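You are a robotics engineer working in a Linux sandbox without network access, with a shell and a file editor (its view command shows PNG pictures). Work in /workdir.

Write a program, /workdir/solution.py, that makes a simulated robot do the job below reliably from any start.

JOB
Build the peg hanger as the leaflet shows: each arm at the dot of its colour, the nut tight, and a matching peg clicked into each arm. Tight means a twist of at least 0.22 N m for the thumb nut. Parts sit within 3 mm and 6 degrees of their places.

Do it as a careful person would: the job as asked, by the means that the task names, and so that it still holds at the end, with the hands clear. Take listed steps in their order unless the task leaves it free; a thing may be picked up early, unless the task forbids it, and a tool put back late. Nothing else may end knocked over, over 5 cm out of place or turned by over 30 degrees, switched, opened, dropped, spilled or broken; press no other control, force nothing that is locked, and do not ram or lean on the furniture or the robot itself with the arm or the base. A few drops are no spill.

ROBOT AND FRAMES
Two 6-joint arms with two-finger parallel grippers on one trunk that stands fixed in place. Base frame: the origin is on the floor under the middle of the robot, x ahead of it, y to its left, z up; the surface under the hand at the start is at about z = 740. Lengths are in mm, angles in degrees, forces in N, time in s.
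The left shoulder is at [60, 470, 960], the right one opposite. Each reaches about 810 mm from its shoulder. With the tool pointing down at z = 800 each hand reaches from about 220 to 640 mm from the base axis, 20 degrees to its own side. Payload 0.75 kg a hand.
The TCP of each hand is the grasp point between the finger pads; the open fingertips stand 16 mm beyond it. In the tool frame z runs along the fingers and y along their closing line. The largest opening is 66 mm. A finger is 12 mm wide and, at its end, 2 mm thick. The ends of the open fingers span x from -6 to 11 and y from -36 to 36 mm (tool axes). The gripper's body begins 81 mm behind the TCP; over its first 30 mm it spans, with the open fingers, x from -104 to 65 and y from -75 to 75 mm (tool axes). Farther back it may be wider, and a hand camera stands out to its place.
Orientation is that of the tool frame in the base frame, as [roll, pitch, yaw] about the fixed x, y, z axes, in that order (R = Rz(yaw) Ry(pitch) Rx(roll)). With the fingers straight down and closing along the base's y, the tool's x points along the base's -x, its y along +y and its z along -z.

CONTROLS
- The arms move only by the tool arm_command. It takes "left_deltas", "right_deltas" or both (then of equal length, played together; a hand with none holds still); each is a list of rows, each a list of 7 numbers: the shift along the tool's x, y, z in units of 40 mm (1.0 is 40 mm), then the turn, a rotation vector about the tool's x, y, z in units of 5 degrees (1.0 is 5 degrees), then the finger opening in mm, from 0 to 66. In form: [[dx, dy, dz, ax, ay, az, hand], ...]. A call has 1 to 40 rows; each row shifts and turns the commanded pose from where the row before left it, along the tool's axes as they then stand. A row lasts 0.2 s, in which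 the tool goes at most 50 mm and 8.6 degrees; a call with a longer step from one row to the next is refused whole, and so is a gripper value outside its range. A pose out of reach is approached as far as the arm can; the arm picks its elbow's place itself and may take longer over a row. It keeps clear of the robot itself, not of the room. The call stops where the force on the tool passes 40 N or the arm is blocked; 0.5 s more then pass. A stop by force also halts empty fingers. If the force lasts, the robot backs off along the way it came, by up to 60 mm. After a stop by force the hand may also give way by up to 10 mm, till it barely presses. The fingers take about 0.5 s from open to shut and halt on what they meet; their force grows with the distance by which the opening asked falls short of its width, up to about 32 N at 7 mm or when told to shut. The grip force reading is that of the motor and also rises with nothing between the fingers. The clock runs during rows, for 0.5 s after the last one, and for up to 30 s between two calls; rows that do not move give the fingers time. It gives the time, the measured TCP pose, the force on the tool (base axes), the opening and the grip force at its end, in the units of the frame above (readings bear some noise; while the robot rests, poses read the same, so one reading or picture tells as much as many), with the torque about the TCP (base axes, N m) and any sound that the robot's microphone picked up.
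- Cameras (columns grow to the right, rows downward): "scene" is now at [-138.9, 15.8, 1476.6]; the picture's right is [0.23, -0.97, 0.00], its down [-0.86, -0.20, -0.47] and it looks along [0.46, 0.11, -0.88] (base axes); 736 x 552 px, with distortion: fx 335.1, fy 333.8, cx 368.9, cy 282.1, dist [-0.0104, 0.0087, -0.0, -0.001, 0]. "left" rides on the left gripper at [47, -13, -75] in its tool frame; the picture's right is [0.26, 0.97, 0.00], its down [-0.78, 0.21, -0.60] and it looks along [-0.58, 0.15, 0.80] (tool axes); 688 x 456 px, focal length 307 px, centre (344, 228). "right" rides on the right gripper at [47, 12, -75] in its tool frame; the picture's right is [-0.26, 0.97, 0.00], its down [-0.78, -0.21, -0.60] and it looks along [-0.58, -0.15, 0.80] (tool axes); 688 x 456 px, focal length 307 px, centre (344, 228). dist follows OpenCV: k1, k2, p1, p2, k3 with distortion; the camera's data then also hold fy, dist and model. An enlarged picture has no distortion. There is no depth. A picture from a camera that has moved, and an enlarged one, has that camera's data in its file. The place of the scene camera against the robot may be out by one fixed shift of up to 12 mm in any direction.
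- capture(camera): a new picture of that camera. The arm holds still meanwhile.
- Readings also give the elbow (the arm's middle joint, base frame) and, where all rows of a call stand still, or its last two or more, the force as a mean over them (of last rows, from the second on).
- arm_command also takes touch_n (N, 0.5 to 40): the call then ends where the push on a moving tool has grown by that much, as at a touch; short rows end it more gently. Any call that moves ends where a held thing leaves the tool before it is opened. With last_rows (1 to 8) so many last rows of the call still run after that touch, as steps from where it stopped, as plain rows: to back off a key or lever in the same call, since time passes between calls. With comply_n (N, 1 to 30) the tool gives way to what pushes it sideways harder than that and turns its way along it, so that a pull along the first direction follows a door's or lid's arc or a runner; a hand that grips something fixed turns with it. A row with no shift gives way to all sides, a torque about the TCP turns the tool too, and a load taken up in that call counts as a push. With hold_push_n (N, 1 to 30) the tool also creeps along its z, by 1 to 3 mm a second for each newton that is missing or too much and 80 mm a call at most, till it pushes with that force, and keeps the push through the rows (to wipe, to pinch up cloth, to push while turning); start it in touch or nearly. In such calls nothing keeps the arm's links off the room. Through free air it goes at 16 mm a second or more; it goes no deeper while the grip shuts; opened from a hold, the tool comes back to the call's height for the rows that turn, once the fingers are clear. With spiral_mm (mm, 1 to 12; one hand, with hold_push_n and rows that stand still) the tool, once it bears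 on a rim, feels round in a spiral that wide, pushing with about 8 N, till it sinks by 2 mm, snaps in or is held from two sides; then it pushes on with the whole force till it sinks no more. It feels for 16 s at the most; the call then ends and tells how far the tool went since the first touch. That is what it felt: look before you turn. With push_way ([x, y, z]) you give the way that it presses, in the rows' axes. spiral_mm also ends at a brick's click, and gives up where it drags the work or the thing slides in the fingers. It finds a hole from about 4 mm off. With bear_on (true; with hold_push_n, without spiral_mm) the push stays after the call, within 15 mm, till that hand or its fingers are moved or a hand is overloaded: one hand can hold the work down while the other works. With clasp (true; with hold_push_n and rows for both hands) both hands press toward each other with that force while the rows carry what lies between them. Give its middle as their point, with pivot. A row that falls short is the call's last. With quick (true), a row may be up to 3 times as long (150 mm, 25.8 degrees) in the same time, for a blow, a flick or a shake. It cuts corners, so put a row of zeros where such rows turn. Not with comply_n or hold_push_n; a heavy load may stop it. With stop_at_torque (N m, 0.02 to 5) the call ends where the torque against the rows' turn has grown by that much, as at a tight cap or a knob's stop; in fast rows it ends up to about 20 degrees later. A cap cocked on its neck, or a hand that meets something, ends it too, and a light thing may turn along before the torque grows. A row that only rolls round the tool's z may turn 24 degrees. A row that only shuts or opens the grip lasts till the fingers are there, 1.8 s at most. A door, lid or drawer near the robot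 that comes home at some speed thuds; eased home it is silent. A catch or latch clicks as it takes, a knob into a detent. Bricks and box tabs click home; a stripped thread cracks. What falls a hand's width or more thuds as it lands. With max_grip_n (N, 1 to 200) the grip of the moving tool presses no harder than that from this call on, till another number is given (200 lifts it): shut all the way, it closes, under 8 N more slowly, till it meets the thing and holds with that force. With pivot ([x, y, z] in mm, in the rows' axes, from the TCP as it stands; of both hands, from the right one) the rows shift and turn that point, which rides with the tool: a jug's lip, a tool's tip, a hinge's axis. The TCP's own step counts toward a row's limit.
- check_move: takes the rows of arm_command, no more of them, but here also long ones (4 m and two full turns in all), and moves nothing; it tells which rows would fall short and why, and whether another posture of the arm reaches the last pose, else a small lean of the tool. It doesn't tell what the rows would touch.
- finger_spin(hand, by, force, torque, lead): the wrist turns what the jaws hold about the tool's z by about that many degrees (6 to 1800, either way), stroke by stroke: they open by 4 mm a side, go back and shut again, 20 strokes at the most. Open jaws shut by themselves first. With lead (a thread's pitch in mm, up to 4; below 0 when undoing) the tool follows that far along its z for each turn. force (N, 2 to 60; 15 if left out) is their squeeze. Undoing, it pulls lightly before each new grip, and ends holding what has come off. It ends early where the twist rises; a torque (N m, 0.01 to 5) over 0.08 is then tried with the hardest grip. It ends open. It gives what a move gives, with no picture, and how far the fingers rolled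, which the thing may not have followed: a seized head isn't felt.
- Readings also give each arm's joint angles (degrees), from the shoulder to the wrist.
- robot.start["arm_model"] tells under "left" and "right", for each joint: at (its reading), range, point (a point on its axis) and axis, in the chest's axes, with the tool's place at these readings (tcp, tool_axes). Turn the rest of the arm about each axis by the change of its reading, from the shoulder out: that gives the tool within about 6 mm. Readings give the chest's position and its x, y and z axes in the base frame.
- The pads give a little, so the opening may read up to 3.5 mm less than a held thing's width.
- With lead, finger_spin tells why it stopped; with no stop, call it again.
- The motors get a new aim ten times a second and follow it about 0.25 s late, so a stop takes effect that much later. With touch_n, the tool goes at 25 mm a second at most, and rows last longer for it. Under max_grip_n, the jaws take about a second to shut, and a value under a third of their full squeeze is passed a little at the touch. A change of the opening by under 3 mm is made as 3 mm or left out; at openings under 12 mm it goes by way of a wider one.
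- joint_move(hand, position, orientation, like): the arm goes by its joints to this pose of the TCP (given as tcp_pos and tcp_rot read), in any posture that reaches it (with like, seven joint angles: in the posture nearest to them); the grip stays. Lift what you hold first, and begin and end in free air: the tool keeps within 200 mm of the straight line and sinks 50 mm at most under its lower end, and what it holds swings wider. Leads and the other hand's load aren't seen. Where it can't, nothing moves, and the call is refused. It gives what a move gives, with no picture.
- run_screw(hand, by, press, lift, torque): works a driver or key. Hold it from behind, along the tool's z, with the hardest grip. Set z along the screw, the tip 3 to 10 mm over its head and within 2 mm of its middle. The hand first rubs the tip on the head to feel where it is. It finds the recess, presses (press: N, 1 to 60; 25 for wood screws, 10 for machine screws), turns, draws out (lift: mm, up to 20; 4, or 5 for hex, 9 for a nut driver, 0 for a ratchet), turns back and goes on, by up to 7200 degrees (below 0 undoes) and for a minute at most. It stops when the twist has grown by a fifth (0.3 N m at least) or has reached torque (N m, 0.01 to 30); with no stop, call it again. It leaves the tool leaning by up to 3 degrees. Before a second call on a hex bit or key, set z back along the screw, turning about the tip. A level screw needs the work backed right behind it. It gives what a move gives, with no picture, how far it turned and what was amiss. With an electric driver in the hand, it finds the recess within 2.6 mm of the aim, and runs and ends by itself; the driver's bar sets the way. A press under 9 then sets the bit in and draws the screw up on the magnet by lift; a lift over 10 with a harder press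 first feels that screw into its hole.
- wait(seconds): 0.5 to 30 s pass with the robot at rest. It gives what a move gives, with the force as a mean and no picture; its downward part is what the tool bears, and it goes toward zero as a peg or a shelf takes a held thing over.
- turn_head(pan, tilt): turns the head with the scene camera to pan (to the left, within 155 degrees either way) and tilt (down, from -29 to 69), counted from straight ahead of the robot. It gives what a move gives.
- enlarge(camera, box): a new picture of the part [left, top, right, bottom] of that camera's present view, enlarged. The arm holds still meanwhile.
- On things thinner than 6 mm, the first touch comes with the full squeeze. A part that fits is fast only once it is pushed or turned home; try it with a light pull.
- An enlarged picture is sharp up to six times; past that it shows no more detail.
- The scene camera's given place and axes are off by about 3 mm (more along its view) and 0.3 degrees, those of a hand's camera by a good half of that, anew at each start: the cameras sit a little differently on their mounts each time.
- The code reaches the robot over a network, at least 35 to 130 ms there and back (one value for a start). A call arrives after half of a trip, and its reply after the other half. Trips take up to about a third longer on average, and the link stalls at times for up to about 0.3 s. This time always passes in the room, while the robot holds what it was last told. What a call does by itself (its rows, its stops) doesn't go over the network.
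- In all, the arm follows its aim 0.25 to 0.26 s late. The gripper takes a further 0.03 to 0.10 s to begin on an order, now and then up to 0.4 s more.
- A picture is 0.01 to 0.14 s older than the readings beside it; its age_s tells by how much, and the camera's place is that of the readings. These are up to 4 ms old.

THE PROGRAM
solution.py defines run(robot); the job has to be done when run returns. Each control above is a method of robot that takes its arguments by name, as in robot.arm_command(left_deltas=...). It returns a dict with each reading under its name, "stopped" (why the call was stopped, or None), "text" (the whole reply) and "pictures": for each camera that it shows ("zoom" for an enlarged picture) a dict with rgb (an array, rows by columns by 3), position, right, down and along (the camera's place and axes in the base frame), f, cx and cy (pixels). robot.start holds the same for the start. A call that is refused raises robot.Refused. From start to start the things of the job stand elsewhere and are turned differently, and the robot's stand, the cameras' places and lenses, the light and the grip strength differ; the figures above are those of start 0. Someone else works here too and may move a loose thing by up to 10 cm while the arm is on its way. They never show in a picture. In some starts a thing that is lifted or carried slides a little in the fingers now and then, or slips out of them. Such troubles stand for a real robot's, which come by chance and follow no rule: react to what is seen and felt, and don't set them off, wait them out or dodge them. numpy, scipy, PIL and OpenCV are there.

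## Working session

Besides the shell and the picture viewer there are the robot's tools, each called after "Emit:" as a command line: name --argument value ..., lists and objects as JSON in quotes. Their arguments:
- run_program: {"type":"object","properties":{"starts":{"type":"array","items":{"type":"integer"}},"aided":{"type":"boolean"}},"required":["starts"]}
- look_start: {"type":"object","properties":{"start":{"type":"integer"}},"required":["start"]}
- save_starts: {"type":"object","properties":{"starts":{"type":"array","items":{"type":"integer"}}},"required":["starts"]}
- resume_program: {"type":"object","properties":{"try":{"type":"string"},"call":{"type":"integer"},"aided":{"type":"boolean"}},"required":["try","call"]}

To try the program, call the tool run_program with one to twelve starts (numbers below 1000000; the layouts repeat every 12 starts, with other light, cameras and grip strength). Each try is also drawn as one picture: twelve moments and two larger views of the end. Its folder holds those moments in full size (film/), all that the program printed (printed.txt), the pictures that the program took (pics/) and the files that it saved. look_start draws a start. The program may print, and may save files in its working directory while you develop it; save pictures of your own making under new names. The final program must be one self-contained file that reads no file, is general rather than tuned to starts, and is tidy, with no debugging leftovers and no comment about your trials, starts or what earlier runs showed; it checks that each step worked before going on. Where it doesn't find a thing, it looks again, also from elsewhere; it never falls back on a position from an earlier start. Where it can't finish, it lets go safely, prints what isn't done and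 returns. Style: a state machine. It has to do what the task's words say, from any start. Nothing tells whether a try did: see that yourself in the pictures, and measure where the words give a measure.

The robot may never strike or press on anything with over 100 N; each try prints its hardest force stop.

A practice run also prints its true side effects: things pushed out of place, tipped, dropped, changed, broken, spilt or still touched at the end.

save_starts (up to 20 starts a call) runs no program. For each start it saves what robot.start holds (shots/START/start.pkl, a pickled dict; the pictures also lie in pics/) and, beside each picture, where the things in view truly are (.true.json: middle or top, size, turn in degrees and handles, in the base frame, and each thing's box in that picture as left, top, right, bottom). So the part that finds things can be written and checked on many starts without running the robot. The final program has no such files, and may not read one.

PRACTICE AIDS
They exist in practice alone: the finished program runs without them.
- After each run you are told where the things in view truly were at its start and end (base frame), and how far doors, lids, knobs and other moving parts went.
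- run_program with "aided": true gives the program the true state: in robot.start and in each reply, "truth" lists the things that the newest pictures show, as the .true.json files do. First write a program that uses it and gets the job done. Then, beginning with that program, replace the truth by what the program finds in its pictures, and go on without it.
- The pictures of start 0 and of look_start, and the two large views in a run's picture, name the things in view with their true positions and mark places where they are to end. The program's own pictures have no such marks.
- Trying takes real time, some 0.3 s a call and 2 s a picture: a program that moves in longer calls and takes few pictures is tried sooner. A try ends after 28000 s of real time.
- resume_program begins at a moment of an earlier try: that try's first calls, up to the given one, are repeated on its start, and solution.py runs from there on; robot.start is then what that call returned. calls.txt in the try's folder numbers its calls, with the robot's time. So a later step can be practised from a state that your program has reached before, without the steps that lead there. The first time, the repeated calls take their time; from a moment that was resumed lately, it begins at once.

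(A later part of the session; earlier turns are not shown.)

```bash
cd /workdir && ls && wc -l src/*.py solution.py && cat src/70_job.py
```

```text
__pycache__
dev
m1.png
m2.png
m3.png
m_scene.png
pics
runs
shots
solution.py
src
src_v1
src_v2
src_v3
src_v4
src_v5
src_v6
src_v7
start0
   128 src/00_head.py
   353 src/10_vision.py
    63 src/15_gripper.py
   196 src/20_parts.py
    33 src/25_room.py
    81 src/30_links.py
   133 src/35_finding.py
   281 src/40_hand.py
    80 src/45_eyes.py
   256 src/50_planning.py
   187 src/60_world.py
   474 src/70_job.py
  2265 solution.py
  4530 total


# ---------------------------------------------------------------- the state machine

class Job:
    """Each state is a method that does one step, checks it and returns the next state.

    Start:      find_fixtures -> calibrate -> survey -> choose (-> search -> survey -> choose)
    Each part:  choose -> take (-> set_down -> take | -> hand_over) -> insert -> lower -> let_go -> check -> choose
    A peg:      ... insert -> click -> straighten -> let_go -> check -> choose
    The nut:    choose -> screw -> tighten -> choose
    The end:    choose -> review (-> take -> straighten -> let_go -> check -> choose -> review) -> finish
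    A setback:  recover -> survey -> choose
    """

    PATIENCE = 8
    TWIST = 0.55

    def __init__(self, robot):
        self.robot, self.troubles = robot, (Setback, robot.Refused, ValueError, cv2.error)
        self.hands = {side: Hand(robot, side) for side in ("left", "right")}
        self.eyes = Eyes(robot, self.hands)
        self.world = self.seat = self.part = self.attitude = self.rest = self.turner = None
        self.holds, self.leave, self.failed, self.reviewed = [], [], [], []
        self.setbacks, self.searched, self.tight = 0, False, False

    def run(self, state):
        while state:
            try:
                state = state()
            except self.troubles as setback:
                print("Setback:", setback)
                self.setbacks += 1
                self.failed += [hold.key for hold in self.holds[:2]]
                state = self.recover if self.setbacks < self.PATIENCE and self.world else self.finish

    # ------------------------------------------------------------ looking round

    def find_fixtures(self):
        for hand in self.hands.values():
            hand.anchor(hand.parking)
        for pan, tilt in ((0, 48), (0, 44), (6, 52), (-6, 52)):
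            self.robot.turn_head(pan=pan, tilt=tilt)
            whole = self.eyes.capture("scene")
            view = self.eyes.zoom("scene", find_stand(whole)[None], 50)
            found = find_hub(view)
            if found:
                hub, colours = found
                fit = fit_shape([(view, [])], hub_shape(colours), hub, (15, 15, 15, 3, 3, 5))
                hub = self.eyes.calibrate(view, fit, fit.frame)
                leaflet = find_leaflet(whole, hub, [(stand_shape(), hub)])
                self.world = World(self.eyes, self.hands, hub, colours, leaflet)
                return self.calibrate
        return self.finish

    def calibrate(self):
        """Look at the hub with each hand's camera from several postures, to learn where the hands truly are."""
        hub, room = self.world.hub, self.world.room()
        for hand in self.hands.values():
            for index, angles in enumerate([*self.viewpoints(hand), hand.parking]):
                hand.travel(room, angles, rest=2)
                view = self.eyes.zoom(hand.side, hub.frame[None, :3, 3], 72 if index == 0 else 43)
                start = slide_search(view, hub.shape, hub.frame, 50 if index == 0 else 22)[0]
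                fit = fit_shape([(view, [])], hub.shape, start, (15, 15, 15, 4, 4, 4))
                if fit.good(0.75):
                    hub.frame = self.world.stand.frame = self.eyes.calibrate(view, fit, hub.frame)
        return self.survey

    def viewpoints(self, hand):
        """Postures from which a hand's camera sees the hub, with the wrist turned in different ways."""
        middle = self.world.hub.frame[:3, 3]
        sight = self.eyes.seat(hand.side)[:3, 3], unit([-0.33, -0.08 * hand.links.sign, 0.94])
        for swing, least_tilt, spin, distance in ((0, 28, 0, 300), (28, 42, 0, 180), (15, 40, 60, 190),
                                                  (-15, 40, -60, 190), (-28, 42, 0, 170)):
            for tilt in range(least_tilt, least_tilt + 25, 3):
                axes = tool_axes(bearing(middle - hand.links.shoulder) + swing, tilt) @ rot_z(spin)
                place = middle - axes @ (sight[0] + distance * sight[1])
                angles = hand.links.solve(pose(axes, np.maximum(place, (0, -1000, HUB_TOP + 65))))
                if hand.links.room(angles) > 2:
                    yield angles
                    break

    def survey(self):
        self.world.survey(1)
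        self.world.survey(-1)
        return self.choose

    def search(self):
        """Look over the table again, from elsewhere, with the hands' cameras."""
        self.searched = True
        for hand in self.hands.values():
            for swing, reach in ((-10, 300), (22, 520), (42, 520), (55, 260)):
                azimuth = swing * hand.links.sign
                place = hand.links.shoulder + rot_z(azimuth) @ (reach, 0, 45)
                hand.travel(self.world.room(), hand.solve(pose(tool_axes(azimuth, 10), place)), rest=2)
                self.world.discover(self.eyes.capture(hand.side))
            hand.travel(self.world.room(), hand.parking)
        return self.survey

    def choose(self):
        """Pick a seat of the leaflet's present step, a part for it and the way to bring it there."""
        world = self.world
        empty = [seat for seat in world.seats if not seat.done]
        if world.nut.done and not self.tight:
            return self.screw
        if not empty:
            return self.review
        for self.seat in [seat for seat in empty if seat.step == empty[0].step]:
            parts = [self.seat.part] if self.seat.part else filter(self.seat.takes, world.loose)
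            plans = [(*Planner(self.hands, world.room(part), part, self.failed).plan(*self.seat.goals()), part)
                     for part in parts]
            _, holds, self.part = min(plans, key=lambda plan: plan[0], default=(0, None, None))
            if holds:
                self.holds = holds
                return self.take
        print(f"No {self.seat.name} is in sight and within reach.")
        return self.finish if self.searched else self.search

    def review(self):
        """Pick the arm that has swung aside most since its peg went in, to bring it back by that peg."""
        pegs = [seat for seat in self.world.seats if seat.kind is Peg]
        for self.seat in sorted(pegs, key=lambda seat: -norm(seat.sway)):
            if norm(self.seat.sway) > 3.2 and self.reviewed.count(self.seat) < 2:
                self.reviewed.append(self.seat)
                self.part = self.seat.part
                takes = Planner(self.hands, self.world.room(self.part), self.part).takes(Planner.SKEWS[:1])
                self.holds = sorted(takes.values(), key=lambda hold: hold.cost + hold.grip.cost)[:1]
                if self.holds:
                    return self.take
        return self.finish

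    # ------------------------------------------------------------ taking and regripping

    def standoff(self, hold):
        """A pose near a hold from which the hand's camera sees the part."""
        room, hand = self.world.room(), hold.hand
        for back, up in ((28, 22), (14, 32), (0, 45), (24, 45), (10, 60), (0, 80)):
            tool = backed(hold.tool, back, up)
            clearance = room.clearance(apply(tool, hand.gripper.cloud(hand.opening)), 2)
            if clearance > -3 and hand.links.room(hand.links.solve(tool)) > -2:
                break
        return tool

    def take(self):
        hold, seat, part = self.holds[0], self.seat, self.part
        hand = hold.hand
        hand.opening = min(hold.opening + 8, WIDEST)
        standoff = self.standoff(hold)
        hand.travel(self.world.room(), hand.solve(raised(standoff, 15)), arrive=standoff)
        self.world.look_closely(hand, part)
        tool = hold.tool_at(part.frame)
        above = raised(tool, max(24, part.corners[:, 2].max() - tool[2, 3] + 20))
        hand.opening = hold.opening
        hand.follow(hand.line(hand.frame, above) + hand.line(above, raised(tool, 10), 8))
        hand.nudge(raised(tool, 4), PINCH)
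        hand.steer(tool, PINCH, 1.0, 0.8)
        self.grasp(hand, hold.grip)
        clicked = seat.done
        if seat.part is part:
            seat.part, seat.done = None, False
            self.world.loose.append(part)
        if clicked or seat.plugged(part):
            self.holds = [hold, hold]
            return self.straighten if clicked else self.click
        return self.onward(self.way_out(hand))

    def grasp(self, hand, grip):
        """Shut the fingers on the part, which they centre and square between them."""
        part = self.part
        hand.set_fingers(0)
        if not -4.5 < hand.width - grip.width < 2:
            raise Setback(f"the {hand.side} hand missed the {part.name}")
        for other in self.hands.values():
            other.load = None
        hold = inverse(hand.frame) @ part.frame
        axes = turn_onto(hold[:3, :3] @ grip.frame[:3, 1], (0, 1, 0)) @ hold[:3, :3]
        hand.load, hand.sounds = part, ""
        hand.hold = pose(axes, apply(hold, grip.point) * (1, 0, 1) - axes @ grip.point)
        part.frame = hand.frame @ hand.hold

    def way_out(self, hand):
        """Tool poses that lift a load, drawing it out from under the stand's rim first if need be."""
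        outward = (hand.load.corners - self.world.stand.frame[:3, 3]) * [1, 1, 0]
        nearest = outward[np.linalg.norm(outward, axis=1).argmin()]
        under = hand.load.middle[2] < TABLE + 25 and norm(nearest) < STAND_RADIUS + 16
        shift = unit(nearest) * (STAND_RADIUS + 18 - norm(nearest)) * under
        steps = [(0, 5), (0, 12), (0, 26), (1, 26), (1, 45), (1, 80)][:6 if isinstance(hand.load, Peg) else 5]
        return hand.reachable([shifted(hand.frame, shift * share + height * UP) for share, height in steps])

    def onward(self, leave):
        """The state that brings the held part to the next hold, leaving by some tool poses."""
        self.leave = leave
        if self.holds[1].frame[2, 3] < HUB_TOP + STAND_FLOOR:
            return self.set_down
        return self.insert if len(self.holds) == 2 else self.hand_over

    def carry(self, hand, frame):
        """Bring the load to a pose, from above."""
        tool = frame @ inverse(hand.hold)
        hand.travel(self.world.room(), hand.solve(raised(tool, 20)), self.leave, tool)

    def release(self, hand, opening):
        hand.set_fingers(opening)
        hand.load = None

    def withdraw(self, hand):
        """Draw an empty hand clear and park it: back from a part in the air, else upward."""
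        room = self.world.room()
        if hand.frame[2, 3] > HUB_TOP + 100:
            frames = [backed(hand.frame, back) for back in (8, 20, 50)]
        else:
            frames = [raised(hand.frame, height) for height in (6, 15, 45, 70)]
            if room.clearance(apply(frames[2], hand.gripper.cloud(hand.opening)), 2) > 0:
                frames.pop()
        hand.travel(room, hand.parking, hand.reachable(frames), rest=0)
        hand.anchor(hand.parking)

    def lay(self, hold):
        hand, part = hold.hand, hold.hand.load
        tool = hold.frame @ inverse(hand.hold)
        if self.world.room().hand_clearance(hand.gripper, tool, hand.width)[0] < -6:
            raise Setback(f"the {hand.side} hand has no room to lay the {part.name} down")
        self.carry(hand, raised(hold.frame, 22))
        hand.follow(hand.line(hand.frame, raised(tool, 5), 8))
        hand.nudge(raised(tool, -2), PINCH, touching=True)
        self.release(hand, hold.grip.opening)
        part.frame = part.laid(hold.frame[:3, :3], 0, part.middle, TABLE)

    def set_down(self):
        """Lay the part on the table, to take it again with another grip."""
        hand = self.holds[1].hand
        self.lay(self.holds[1])
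        self.holds = self.holds[2:]
        if self.holds and self.holds[0].hand is hand:
            hand.follow(hand.line(hand.frame, raised(hand.frame, 45)))
        else:
            self.withdraw(hand)
        return self.take if self.holds else self.survey

    def hand_over(self):
        """Pass the part to the other hand in the air."""
        give, get = self.holds[1:3]
        giver, taker, part, room = give.hand, get.hand, self.part, self.world.room()
        giver.travel(room, giver.solve(give.frame @ inverse(giver.hold)), self.leave, rest=2)
        taker.opening = get.opening
        tool = get.tool_at(part.frame)
        taker.travel(room, taker.solve(backed(tool, 60)), arrive=backed(tool, 35))
        self.world.look_closely(taker, part)
        giver.hold, tool = inverse(giver.frame) @ part.frame, get.tool_at(part.frame)
        taker.follow(taker.line(taker.frame, backed(tool, 18)) + taker.line(backed(tool, 18), backed(tool, 3), 6))
        taker.steer(tool, PINCH, 0.8, 0.8)
        self.grasp(taker, get.grip)
        self.release(giver, give.opening)
        self.withdraw(giver)
        self.holds = self.holds[2:]
        return self.onward([])

    # ------------------------------------------------------------ putting parts in

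    def at_height(self, height):
        """The tool pose that holds the part in line with its seat, this high above its place."""
        hold = self.holds[1]
        frame = self.seat.frame @ pose(self.attitude, height * UP)
        return frame @ inverse(hold.hand.hold)

    def insert(self):
        """Line the part up over its seat by sight and lower it in; where it lands on the rim, feel for the hole."""
        hold, seat, part, room = self.holds[1], self.seat, self.part, self.world.room()
        hand, goal = hold.hand, inverse(seat.frame) @ hold.frame
        self.attitude, self.rest = goal[:3, :3], goal[2, 3]
        self.carry(hand, seat.frame @ pose(self.attitude, (seat.entry + 16) * UP))
        for _ in range(4):
            self.world.locate(hand, seat)
            if room.hand_clearance(hand.gripper, self.at_height(self.rest), hand.width)[0] < -6:
                raise Setback(f"the {part.name} sits too askew in the {hand.side} hand")
            hand.follow(hand.line(hand.frame, self.at_height(seat.entry + 8), 6))
            hand.nudge(self.at_height(seat.entry + 5), hand.tip)
            self.world.locate(hand, seat)
            hand.steer(self.at_height(seat.entry + 2), hand.tip, 0.6, 1.0, 3)
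            for depth in (5, 7):
                if not seat.bites(part):
                    hand.nudge(self.at_height(seat.entry - depth), hand.tip, touching=True)
            if seat.kind is Peg:
                hand.press(self.at_height(0), hand.tip, 3)
            if not seat.bites(part):
                hand.feel(2)
            if seat.plugged(part):
                return self.click
            if seat.kind is Disc and seat.gap(part) < seat.entry / 2:
                return self.lower
            if seat.bites(part):
                self.world.locate(hand, seat)
            if seat.entered(part):
                return self.click if seat.kind is Peg else self.lower
            hand.follow(hand.line(hand.frame, raised(hand.frame, seat.entry + 14 - seat.gap(part)), 6))
        raise Setback(f"the {part.name} does not go in")

    def lower(self):
        hand = self.holds[1].hand
        for _ in range(5):
            gap = self.seat.gap(self.part)
            if gap > self.rest + 1.5:
                hand.nudge(self.at_height(max(gap - 10, self.rest - 2)), hand.tip, touching=True)
        return self.let_go

    def plumb(self, hand):
        """The tool pose in which the held peg stands upright with its tip where it is."""
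        frame, tip = self.part.frame, self.part.tip
        axes = turn_onto(frame[:3, 2], UP) @ frame[:3, :3]
        return pose(axes, apply(frame, tip) - axes @ tip) @ inverse(hand.hold)

    def square(self, hand):
        """Look at a plugged peg and set it upright under a light push, until it is."""
        for _ in range(3):
            hand.press(self.plumb(hand), hand.tip, 5)
            self.world.locate(hand, self.seat)
            if lean_of(self.part.frame) < 2.5:
                break

    def click(self):
        """Push a peg straight down, harder and harder, until it clicks; it may swing in the fingers meanwhile."""
        hand, seat, part = self.holds[1].hand, self.seat, self.part
        if hand.adrift:
            hand.anchor(hand.angles)
        for _ in range(3):
            goal = self.plumb(hand)
            for force in (7, 11, 15, 19, 23, 26, 29):
                if "snap" not in hand.sounds and seat.gap(part) > -3.5 and norm(hand.miss(goal, hand.tip)[:2]) < 6:
                    hand.press(goal, hand.tip, force)
            self.square(hand)
            if "snap" in hand.sounds or seat.gap(part) < 0.6:
                break
        hand.press(hand.frame, hand.tip, 0)
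        return self.straighten

    def straighten(self):
        """Swing an arm, by the peg in it, back to the middle of the play that it has in its slot."""
        hand, seat = self.holds[1].hand, self.seat
        self.world.locate(hand, seat)
        if norm(seat.sway) > 1.8:
            hand.steer(shifted(hand.frame, seat.sway), hand.tip, 0.7, 1.2, 3)
        return self.let_go

    def let_go(self):
        hold = self.holds[1]
        self.release(hold.hand, hold.opening)
        self.world.loose.remove(self.part)
        self.seat.part = self.part
        self.withdraw(hold.hand)
        return self.check

    def check(self):
        if self.seat.kind is Peg:
            self.world.realign()
        if not self.verify(self.seat):
            raise Setback(f"the {self.seat.name} is not home")
        self.holds, self.failed, self.setbacks, self.searched = [], [], 0, False
        return self.choose

    def verify(self, seat):
        """Whether a seat's part is home. One that is not there at all is struck off."""
        if not self.world.inspect(seat):
            seat.part = None
        seat.done = seat.part is not None and seat.holds(seat.part)
        return seat.done

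    # ------------------------------------------------------------ turning the nut

    def swing(self, hand, tilt, count):
        """The tool poses of a stroke that turns the nut clockwise by one lobe."""
        seat = self.world.nut
        middle = seat.frame[:3, 3] + max(seat.gap(seat.part), 0) * UP
        azimuths = bearing(middle - hand.links.shoulder) + np.linspace(22.5, -22.5, count)
        grip = Grip((1, 0, 10), tool_axes(0, tilt), 0, 0)
        return np.array([upright(azimuth, middle) @ grip.frame for azimuth in azimuths])

    def screw(self):
        """Run the nut down with a grip so light that it slips before the thread can suffer."""
        seat = self.world.nut

        def effort(way):
            return strain(way[0].links, way[0].links.solve(self.swing(*way, 5))).max() + abs(way[1] - 38) / 30

        hand, tilt = self.turner = min(itertools.product(self.hands.values(), range(26, 55, 4)), key=effort)
        hand.opening, tool = 54, self.swing(hand, tilt, 2)[-1]
        hand.travel(self.world.room(), hand.solve(raised(tool, 30)), arrive=tool)
        for stroke in range(int(8 * seat.gap(seat.part) / Nut.PITCH)):
            if stroke % 12 == 11:
                hand.set_fingers(54)
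                hand.anchor(hand.angles)
            hand.stroke([hand.solve(tool) for tool in self.swing(hand, tilt, 4)], 54, 32.5)
            seat.part.frame = raised(seat.part.frame, -Nut.PITCH / 8)
            if hand.moment[2] > 0.3:
                break
        return self.tighten

    def tighten(self):
        """Turn on with the full grip, in small steps, until the wrist feels twice the twist that is asked."""
        (hand, tilt), seat = self.turner, self.world.nut
        tools, twisted = self.swing(hand, tilt, 8), False
        for _ in range(12):
            hand.set_fingers(54)
            hand.follow([hand.solve(tool) for tool in tools[-2::-1]], 1)
            hand.nudge(tools[0], PINCH)
            hand.set_fingers(0)
            if hand.width < 30:
                raise Setback(f"the {hand.side} hand missed the nut")
            for aim in hand.aims_along([hand.solve(tool) for tool in tools[1:]]):
                if not twisted:
                    hand.move([aim])
                    twisted = hand.moment[2] > self.TWIST
            if twisted:
                break
        hand.set_fingers(54)
        self.withdraw(hand)
        self.world.realign()
        self.tight = self.verify(seat) and twisted and seat.gap(seat.part) < 2.5
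        if not self.tight:
            raise Setback("the nut is not tight")
        return self.choose

    # ------------------------------------------------------------ getting out of trouble

    def put_aside(self, hand):
        """Lay a load on a free part of the table or, with no way there, on whatever is under it."""
        room = self.world.room()
        try:
            self.leave = self.way_out(hand)
            self.lay(Planner(self.hands, room, hand.load).aside(hand))
        except Setback:
            height = room.clearance(apply(hand.frame, hand.cloud), 0)
            for frame in hand.reachable([raised(hand.frame, -height)] * bool(height > 3)):
                hand.send(hand.aims_along(hand.line(hand.frame, frame)))
            self.release(hand, min(hand.width + 12, WIDEST))

    def clear_hands(self):
        """Open the empty hands, put down what is still held, and park both."""
        for hand in sorted(self.hands.values(), key=lambda hand: hand.gripping):
            if hand.gripping and self.seat.plugged(hand.load):
                self.let_go()
            elif hand.gripping:
                self.put_aside(hand)
            elif hand.opening == 0:
                if hand.load in self.world.loose:
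                    self.world.loose.remove(hand.load)
                self.release(hand, min(hand.width + 12, WIDEST))
            if np.abs(hand.angles - hand.parking).max() > 5:
                self.withdraw(hand)

    def recover(self):
        self.clear_hands()
        self.holds, self.world.disturbed = [], True
        for seat in self.world.seats:
            if seat.part and not seat.done:
                self.verify(seat)
        return self.survey

    def finish(self):
        if self.world is None:
            print("Not done: the hub was not found, so nothing was built.")
            return None
        try:
            self.clear_hands()
        except self.troubles as setback:
            print("Could not clear the hands:", setback)
        missing = [f"{seat.name} (step {seat.step})" for seat in self.world.seats if not seat.done]
        missing += ["tightening the nut (step 5)"] * (not self.tight)
        print("Not done: " + ", ".join(missing) if missing else "The peg hanger is built.")
        return None


def run(robot):
    job = Job(robot)
    job.run(job.find_fixtures)
```

```bash
cd /workdir && cat src/60_world.py src/50_planning.py
```

```text
# ---------------------------------------------------------------- what is where

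class World:
    """The fixtures, the seats and the loose parts, as the cameras last showed them."""

    PLATFORM = Thing(Shape([box((-200, 185), (-700, 700), (TABLE, 865))]), np.eye(4))
    PLAY = (1.5, 1.5, 0.05, 0.1, 0.1, 2)
    SLIPS = [pose(rot_y(pivot), (x, 0, z)) for pivot in (0, 6, -6, 12, -12, 20, -20, 30, -30, 42, -42)
             for x in (0, 4, -4, 9, -9) for z in (0, 4, -4, 9, -9)]

    def __init__(self, eyes, hands, hub, colours, leaflet):
        self.eyes, self.hands = eyes, hands
        self.hub, self.stand = Thing(hub_shape(colours), hub), Thing(stand_shape(), hub)
        self.leaflet, self.rack = leaflet and Thing(*leaflet), None
        self.seats, self.loose, self.disturbed = seats_on(self.hub, colours), [], False

    @property
    def parts(self):
        return self.loose + [seat.part for seat in self.seats if seat.part]

    @property
    def nut(self):
        return next(seat for seat in self.seats if seat.kind is Nut)

    def items(self, *without):
        things = [self.PLATFORM, self.hub, self.stand, self.leaflet, self.rack] + self.parts
        return [thing.item for thing in things if thing and thing not in without]

    def room(self, *without):
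        return Room(self.items(*without, *(hand.load for hand in self.hands.values())))

    def hand_bodies(self, view):
        return [item for side, hand in self.hands.items() for item in hand.bodies[:2 if side == view.camera else None]]

    def blockers(self, view, *without):
        """Everything that may hide a part from a camera."""
        return self.items(self.leaflet, *without) + self.hand_bodies(view)

    def ground(self, view, pixel):
        """The height of the surface on which a part seen at a pixel would lie."""
        for thing, height in ((self.stand, HUB_TOP + STAND_FLOOR), (self.rack, RACK_TOP)):
            below = view.on_plane(pixel, height + 6) - 11 * UP
            if thing and thing.shape.distance(apply(inverse(thing.frame), below)) < 0:
                return height
        return TABLE

    def refit(self, view, thing, sigmas, start=None, reaches=(3.0, 1.5, 0.8, 0.5)):
        """Fit a thing near a pose that is off by about these sigmas."""
        start = thing.frame if start is None else start
        sights = [(view, self.blockers(view, thing))]
        return fit_shape(sights, thing.shape, start, thing.loosely(start, sigmas), reaches)

    def survey(self, sign):
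        """Look over the left (1) or right (-1) half of the table for loose parts."""
        corners = [(x, sign * y, TABLE) for x, far in ((230, 540), (840, 580)) for y in (-50, far)]
        view = self.eyes.zoom("scene", np.array(corners), 0)
        for part in list(self.loose):
            if view.inside(view.pixels(part.corners)).all():
                start = part.frame
                fit = self.refit(view, part, (4, 4, 4, 0.5, 0.5, 2), reaches=(4.0, 2.0))
                if not fit.good(0.4, 15) or norm(level_with(view, part, fit.frame, start)[:3, 3] - start[:3, 3]) > 7:
                    self.loose.remove(part)
        self.discover(view)

    def discover(self, view):
        """Add the parts that a picture shows and that are not yet known."""
        known = [(Shape([lathe([(46, STAND_FLOOR), (46, 0)])]), self.hub.frame)] + self.items(self.stand, self.rack)
        found = find_parts(view, self.ground, self.blockers(view), known, 0.15 if self.disturbed else 0.4)
        self.loose += found
        self.line_up([part for part in found if isinstance(part, Peg) and lean_of(part.frame) < 10])

    def line_up(self, pegs):
        """Pegs stand with their jaws along the rack, whose place and direction follow from theirs."""
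        if self.rack is None and len(pegs) > 4:
            places = np.array([peg.frame[:3, 3] for peg in pegs])
            yaw = min(range(180), key=lambda yaw: np.ptp(places @ rot_z(yaw)[:, 1]))
            local = places @ rot_z(yaw)
            (left, near, _), (right, far, _) = local.min(0) - 25, local.max(0) + 25
            self.rack = Thing(Shape([box((left, right), (near, far), (TABLE, RACK_TOP - 2))]), upright(yaw, (0, 0, 0)))
        for peg in pegs:
            peg.frame = upright(heading((self.rack or peg).frame), [*peg.frame[:2, 3], RACK_TOP])

    def close_fit(self, view, part, frame):
        """Fit a part near a pose, in a picture from close by. A fit that strays in height counts for less."""
        blockers = self.blockers(view, part)
        start = slide_search(view, part.shape, frame, 14, blockers)[0]
        if part.settled(frame):
            sigmas = (6, 6, 1 if isinstance(part, Peg) else 2.5, 0.6, 0.6, 6)
            fit = self.refit(view, part, sigmas, level_with(view, part, start, frame))
        else:
            fit = self.refit(view, part, (3, 3, 3, 4, 4, 4), start)
        fit.share *= ramp(abs(part.bottom(fit.frame) - part.bottom(frame)), 22, 9)
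        return fit

    def look_closely(self, hand, part):
        """Measure a part that a hand is about to take with that hand's camera."""
        view = self.eyes.zoom(hand.side, part.corners, 14)
        fit = self.close_fit(view, part, part.frame)
        if part.toppled and not fit.good(0.85) and not any(other.load for other in self.hands.values()):
            rival = max((self.close_fit(view, part, frame) for frame in part.rolled()), key=lambda fit: fit.share)
            if rival.good(max(fit.share + 0.05, 0.6)) and norm(unrot(rival.frame[:3, :3] @ fit.frame[:3, :3].T)) > 45:
                part.frame = rival.frame
                raise Setback(f"the {part.name} lies otherwise than it seemed")
        if not fit.good(0.55):
            raise Setback(f"the {part.name} is not where it was")
        part.frame = fit.frame

    def realign(self):
        """Measure the seated arms again: they have play in their slots, and so has the hub in the stand."""
        view = self.eyes.zoom("scene", self.stand.corners, 0)
        for seat in self.seats:
            if seat.kind is Peg:
                arm, hub = seat.host, self.hub.frame
                starts = [hub @ pose(rot_z(yaw)) @ inverse(hub) @ arm.frame for yaw in (0, 3, -3, 6, -6)]
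                fit = max((self.refit(view, arm, self.PLAY, start) for start in starts), key=lambda fit: fit.share)
                arm.frame = fit.frame if fit.good(0.55) else arm.frame
                if seat.done:
                    seat.part.frame = upright(heading(seat.part.frame), seat.frame[:3, 3])
        self.hub.frame = self.hub_by_necks()

    def hub_by_necks(self):
        """The pose of the hub, which the disc hides, as the necks of the arms in its slots give it."""
        arms = [seat for seat in self.seats if seat.kind is Arm]
        necks = np.array([apply(seat.part.frame, Arm.NECK) for seat in arms])
        middle = necks.mean(0)
        turn = np.mean([wrap(bearing(neck - middle) - heading(seat.frame)) for neck, seat in zip(necks, arms)])
        return upright(heading(self.hub.frame) + turn, (*middle[:2], self.hub.frame[2, 3]))

    def watch(self, seat, part, cameras):
        """Pictures of a part at its seat, with the seat's host measured anew and each camera lined up on it."""
        host, sights = seat.host, []
        for camera in cameras:
            view = self.eyes.zoom(camera, np.vstack([part.corners, host.corners]), 10)
            if camera == "scene":
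                fit = self.refit(view, host, self.PLAY)
                host.frame = fit.frame if fit.good(0.55) else host.frame
            else:
                start = slide_search(view, host.shape, host.frame, 6, self.blockers(view, host))[0]
                fit = self.refit(view, host, (2, 2, 2, 0.2, 0.2, 0.3), start)
                if fit.good(0.5):
                    anchor = apply(inverse(host.frame), seat.frame[:3, 3])
                    view.frame = shifted(view.frame, seat.frame[:3, 3] - apply(fit.frame, anchor))
                elif self.hands[camera].load:
                    continue
                else:
                    view.doubt = 1.2
            sights.append((view, self.blockers(view, part)))
        return sights

    def locate(self, hand, seat):
        """Measure a load over its seat from the head and from the other hand; it may have slid or swung in the grip."""
        part, pinch = hand.load, hand.frame @ pose(None, PINCH)
        if not hand.gripping:
            raise Setback(f"the {part.name} has fallen")
        sights = self.watch(seat, part, [camera for camera in Eyes.CAMERAS if camera != hand.side or seat.kind is Peg])

        def refine(start):
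            return fit_shape(sights, part.shape, start, about(inverse(start) @ pinch, (2, 1, 2, 1.2, 4, 1.2)))

        fit = refine(part.frame)
        if not fit.good(0.62) and not seat.plugged(part):
            evidence = Evidence(sights, part.shape)
            starts = sorted((pinch @ slip @ inverse(pinch) @ part.frame for slip in self.SLIPS), key=evidence)
            slipped = max(map(refine, starts[-3:]), key=lambda fit: fit.share * evidence(fit.frame))
            if slipped.share * evidence(slipped.frame) > 1.15 * fit.share * evidence(fit.frame):
                fit = slipped
        if not fit.good(0.36):
            raise Setback(f"the {part.name} has slipped in the {hand.side} hand")
        hand.hold, part.frame = inverse(hand.frame) @ fit.frame, fit.frame

    def inspect(self, seat):
        """Measure the part in a seat with all cameras. Returns whether it is there at all."""
        part, fits = seat.part, []
        sights = self.watch(seat, part, Eyes.CAMERAS)
        home = seat.frame if seat.kind is Arm else upright(heading(part.frame), seat.frame[:3, 3])
        starts = [home, part.frame, raised(home, 5), raised(home, seat.entry)]
        if seat.kind is Nut:
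            starts = [start @ pose(rot_z(yaw)) for start in (part.frame, *starts[2:], home) for yaw in (0, 15, 30)]
        for start in starts:
            fits.append(fit_shape(sights, part.shape, start, part.loosely(start, (1.5, 1.5, 4, 3, 3, 4))))
            if fits[-1].good(0.65):
                break
        fit = max(fits, key=lambda fit: fit.share)
        part.frame = fit.frame
        return fit.good(0.42)


# ---------------------------------------------------------------- choosing hands and grips

class Hold:
    """A hand at a part that has some pose. It comes at the part as `approach` has it and ends up with `grip`."""

    def __init__(self, hand, approach, frame, cost):
        self.hand, self.approach, self.frame, self.cost = hand, approach, frame, cost
        self.grip, self.opening, self.free = approach.square, approach.opening, None
        self.key = hand.side, self.grip

    def tool_at(self, frame):
        return frame @ self.approach.frame

    @property
    def tool(self):
        return self.tool_at(self.frame)


def strain(links, angles):
    """How badly a posture suits fine work: stretched, near a joint limit or twisted."""
    room = links.room(angles)
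    stretch = np.maximum(60 + Links.STRAIGHT - angles[..., 2], 0) / 17
    cost = (stretch ** 2 + (np.maximum(28 - angles[..., 4], 0) / 12) ** 2 + (np.maximum(9 - room, 0) / 6) ** 2
            + np.abs(angles[..., 3]) / 120 + np.abs(angles[..., 5]) / 150)
    return np.where(room > 1.5, cost, np.inf)


class Planner:
    """Finds the way of one part to a goal: in one hand, by way of the table, or from hand to hand."""

    SPOTS = [(x, y) for x in (305, 360, 420) for y in range(-240, 241, 60)]
    MEETING = (370, 0, 960)
    SKEWS = [(yaw, roll) for yaw in (0, 14, -14, 27, -27, 40, -40, 52, -52) for roll in (0, 8, -8, 16, -16, 24, -24)]

    def __init__(self, hands, room, part, failed=()):
        self.hands, self.room, self.part, self.failed = hands, room, part, failed

    def holds(self, frames, keys, costs=0.0):
        """The holds within reach at some poses of the part, for some (side, grip) pairs, cheapest first."""
        frames, found = np.array(frames), []
        for hand in self.hands.values():
            grips = [grip for side, grip in keys if side == hand.side]
            if grips and len(frames):
                tools = frames[:, None] @ np.array([grip.frame for grip in grips])
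                cost = strain(hand.links, hand.links.solve(tools)) + np.reshape(costs, (-1, 1))
                failed = [grip for side, grip in self.failed if side == hand.side]
                cost += [sum(map(grip.likeness, failed)) for grip in grips]
                found += [Hold(hand, grips[g], frames[f], cost[f, g]) for f, g in np.argwhere(cost < 20)]
        return sorted(found, key=lambda hold: hold.cost)

    def either_hand(self, grips):
        return list(itertools.product(self.hands, grips))

    def takes(self, skews):
        """The best free holds that pick the part up where it is, with the fingers closing about level."""
        part, found = self.part, []
        grips = [grip for grip in part.grips if abs(part.frame[2, :3] @ grip.frame[:3, 1]) < 0.5]
        for yaw, roll in skews:
            askew = bool(yaw or roll)
            turned = [part.askew(grip, yaw, roll) for grip in grips if abs(yaw) <= grip.swivel] if askew else grips
            found += self.holds([part.frame], self.either_hand(turned), askew + abs(yaw) / 16 + (roll / 10) ** 2)
        return self.best_of_each(sorted(found, key=lambda hold: hold.cost))

    def free(self, hold):
        """Whether the hand fits there, open and shut, and can lift from there."""
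        if hold.free is None:
            hand, tool = hold.hand, hold.tool
            hold.free = (all(self.room.hand_clearance(hand.gripper, tool, opening)[0] >= 0
                             for opening in (hold.opening, hold.grip.width))
                         and hand.links.room(hand.links.solve(raised(tool, 45))) > -2)
            if hold.free and hold.approach is not hold.grip:
                cloud = apply(inverse(hold.frame) @ tool, hand.gripper.cloud(hold.opening))
                swept = apply_all(np.array([hold.frame, tool @ inverse(hold.grip.frame)]), self.part.points)
                before, after = (self.room.height(swept) > TABLE + 5).sum(1)
                hold.free = self.part.shape.distance(cloud).min() > 2.5 and after <= before
        return hold.free

    def best_of_each(self, holds):
        """For each hand and grip, the cheapest hold that is free."""
        best = {}
        for hold in holds:
            if hold.key not in best and self.free(hold):
                best[hold.key] = hold
        return best

    def linked(self, frames, ends):
        """For each pose of the part, the (cost, hold there, end) that lead on to one of the ends, cheapest first."""
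        links = {frame.tobytes(): [] for frame in frames}
        for hold in self.holds(frames, ends):
            end = ends[hold.key]
            links[hold.frame.tobytes()].append((hold.cost + hold.grip.cost + end.cost, hold, end))
        return [sorted(links[frame.tobytes()], key=lambda link: link[0]) for frame in frames]

    def direct(self, takes, puts):
        for key in takes.keys() & puts.keys():
            yield takes[key].cost + takes[key].grip.cost + puts[key].cost, [takes[key], puts[key]]

    def table_poses(self, rests):
        part = self.part
        frames = [part.laid(rest, yaw, spot, TABLE)
                  for rest, spot, yaw in itertools.product(rests, self.SPOTS, range(0, 360, 20))]
        points = apply_all(np.array(frames), part.points[::5])
        return [frame for frame, height in zip(frames, self.room.height(points, 2).max(1)) if height < TABLE + 15]

    def by_table(self, takes, puts):
        frames = self.table_poses(self.part.rests[:1])
        pairs = filter(all, zip(self.linked(frames, takes), self.linked(frames, puts)))
        for downs, ups in sorted(pairs, key=lambda pair: pair[0][0][0] + pair[1][0][0])[:25]:
            down, up = (next((link for link in links if self.free(link[1])), None) for links in (downs, ups))
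            if down and up:
                yield down[0] + up[0] + 4, [down[2], down[1], up[1], up[2]]

    def apart(self, giver, taker):
        """Whether two hands can hold the part together, the one coming and the other leaving."""
        for back_giver, back_taker in ((0, 0), (0, 15), (0, 40), (15, 0), (40, 0)):
            cloud = apply(backed(taker.grip.frame, back_taker), taker.hand.gripper.cloud(taker.grip.opening))
            for opening in (giver.grip.width, giver.grip.opening):
                bodies = giver.hand.gripper.bodies(backed(giver.grip.frame, back_giver), opening)
                for (shape, frame), margin in zip(bodies, (7, 7, 22)):
                    if shape.distance(apply(inverse(frame), cloud)).min() < margin:
                        return False
        return True

    def by_hand(self, takes, puts):
        attitudes = self.part.airs if self.part.toppled else self.part.rests[:1]
        frames = [pose(rot_z(yaw) @ attitude, self.MEETING) for yaw in range(0, 360, 15) for attitude in attitudes]
        pairs = {}
        for gives, gets in zip(self.linked(frames, takes), self.linked(frames, puts)):
            for give, get in itertools.product(gives, gets):
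                key, cost = (give[1].key, get[1].key), give[0] + get[0] + 5
                if give[1].hand is not get[1].hand and cost < pairs.get(key, (np.inf,))[0]:
                    pairs[key] = cost, [give[2], give[1], get[1], get[2]]
        for cost, holds in sorted(pairs.values(), key=lambda pair: pair[0]):
            give, get = holds[1:3]
            facing = (give.tool[1, 2] - get.tool[1, 2]) * give.hand.links.sign > 0.6
            if facing and norm(give.grip.point - get.grip.point) > 15 and self.apart(give, get):
                yield cost, holds

    def by_relay(self, takes, puts):
        """Ways from one hand to the other and back."""
        relays = [Hold(hand, grip, None, 0) for hand in self.hands.values() for grip in self.part.grips]
        for cost, holds in itertools.islice(self.by_hand({hold.key: hold for hold in relays}, puts), 12):
            for first_cost, first in itertools.islice(self.by_hand(takes, {holds[1].key: holds[0]}), 1):
                yield first_cost + cost, first[:3] + holds[1:]

    def aside(self, hand):
        """The hold in which a hand lays its load down on a free part of the table, however it grips it."""
        grip = Grip(apply(inverse(hand.hold), PINCH), hand.hold[:3, :3].T, hand.width + 1.3, 0)
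        for drop in (0, 8, 20, 40):
            for rest in self.part.rests:
                frames = [raised(frame, drop) for frame in self.table_poses([rest])]
                for best in self.best_of_each(self.holds(frames, [(hand.side, grip)])).values():
                    return best
        raise Setback(f"there is no place to put the {self.part.name} down")

    def plan(self, goals, costs):
        """The cheapest (cost, holds): one to take and one to put, and two more between them for each change of grip."""
        part, best = self.part, (np.inf, None)
        takes = self.takes(self.SKEWS[:None if part.toppled else 1])
        precise = self.either_hand(grip for grip in part.grips if grip.precise)
        puts = self.best_of_each(self.holds(goals, precise, costs))

        def better(plans):
            return min([best, *plans], key=lambda plan: plan[0])

        best = better(self.direct(takes, puts))
        if isinstance(part, Peg):
            if best[0] > 6:
                best = better(itertools.islice(self.by_hand(takes, puts), 1))
            if best[0] > 22:
                best = better(itertools.islice(self.by_relay(takes, puts), 2))
        elif part.toppled:
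            righted = self.best_of_each(self.holds(self.table_poses(part.rests[:1]), self.either_hand(part.grips)))
            best = better(itertools.islice(self.by_hand(takes, righted), 1))
        elif best[0] > 6:
            best = better(self.by_table(takes, puts))
            if best[0] > 14 and isinstance(part, Arm):
                best = better(self.by_table(self.takes(self.SKEWS), puts))
        return best


# ---------------------------------------------------------------- the places that the leaflet gives the parts

class Seat:
    """A place for one part on the hub or on a seated arm, filled in a step of the leaflet.

    `entry` is how far above its place the part starts to go in; `bite` further down it is surely in.
    `slack` is how far beside its place the cameras may show a part that is in.
    """

    def __init__(self, step, kind, colour, base, local, entry, bite):
        self.step, self.kind, self.colour, self.name = step, kind, colour, kind(colour).name
        self.base, self.local, self.entry, self.bite = base, local, entry, bite
        self.slack, self.part, self.done = 4.0 if kind in (Disc, Nut) else 2.5, None, False

    @property
    def host(self):
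        return self.base.part if isinstance(self.base, Seat) else self.base

    @property
    def frame(self):
        frame = (self.host or self.base).frame @ self.local
        return upright(heading(frame), frame[:3, 3])

    @property
    def sway(self):
        """The sideways shift that brings a peg's socket to the middle of the play that its arm has."""
        straight = self.base.frame
        return straight[:3, 1] * ((apply(straight, Arm.SOCKET) - self.frame[:3, 3]) @ straight[:3, 1])

    def takes(self, part):
        return isinstance(part, self.kind) and part.colour == self.colour

    def gap(self, part):
        """How far the part's tip is above its place."""
        return apply(part.frame, part.tip)[2] - apply(self.frame, part.tip)[2]

    def offset(self, part):
        """How far the part's tip is beside its place."""
        return norm((apply(part.frame, part.tip) - apply(self.frame, part.tip))[:2])

    def bites(self, part):
        return self.gap(part) < self.entry - self.bite

    def entered(self, part):
        """Whether the part is going in. The deeper it is, the less it can be anywhere else."""
        return self.bites(part) and self.offset(part) < self.slack + 0.4 * (self.entry - self.bite - self.gap(part))

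    def plugged(self, part):
        """Whether a peg's pin is in this socket. It sticks there: pulling the peg would lift the hanger."""
        return self.kind is Peg and self.bites(part) and self.offset(part) < 7

    def holds(self, part):
        highest = Nut.THREAD + 2.5 if self.kind is Nut else 1.6
        return -2 < self.gap(part) < highest and self.offset(part) < self.slack and lean_of(part.frame) < 5

    def goals(self):
        """The poses in which the part may be let go, and what each costs."""
        if self.kind is Arm:
            return [self.frame, raised(self.frame, 7.8), raised(self.frame, 7.8) @ pose(rot_y(-4))], [0, 1, 2]
        yaws = np.arange(0, {Peg: 360, Nut: 45, Disc: 15}[self.kind], 7.5)
        frames = [self.frame @ upright(yaw, Nut.THREAD * (self.kind is Nut) * UP) for yaw in yaws]
        return frames, [2.5 * (self.kind is Peg and yaw % 180 > 0) for yaw in yaws]


def seats_on(hub, colours):
    """The seats in the order of the leaflet's steps, within a step the farthest first."""
    slots = [upright(45 * k, rot_z(45 * k) @ SLOT) for k in range(8)]
    arms = [Seat(2 if colour in ("green", "red") else 3, Arm, colour, hub, slot, -SLOT[2], 3)
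            for slot, colour in zip(slots, colours)]
    pegs = [Seat(arm.step + 4, Peg, arm.colour, arm, pose(None, Arm.SOCKET), Peg.PIN, 2) for arm in arms]
    disc = Seat(4, Disc, "dark", hub, np.eye(4), STUD_TOP, 3)
    nut = Seat(5, Nut, "teal", disc, pose(None, Disc.HEIGHT * UP), STUD_TOP - Disc.HEIGHT, 3)
    return sorted(arms + [disc, nut] + pegs, key=lambda seat: (seat.step, -seat.frame[0, 3]))
```

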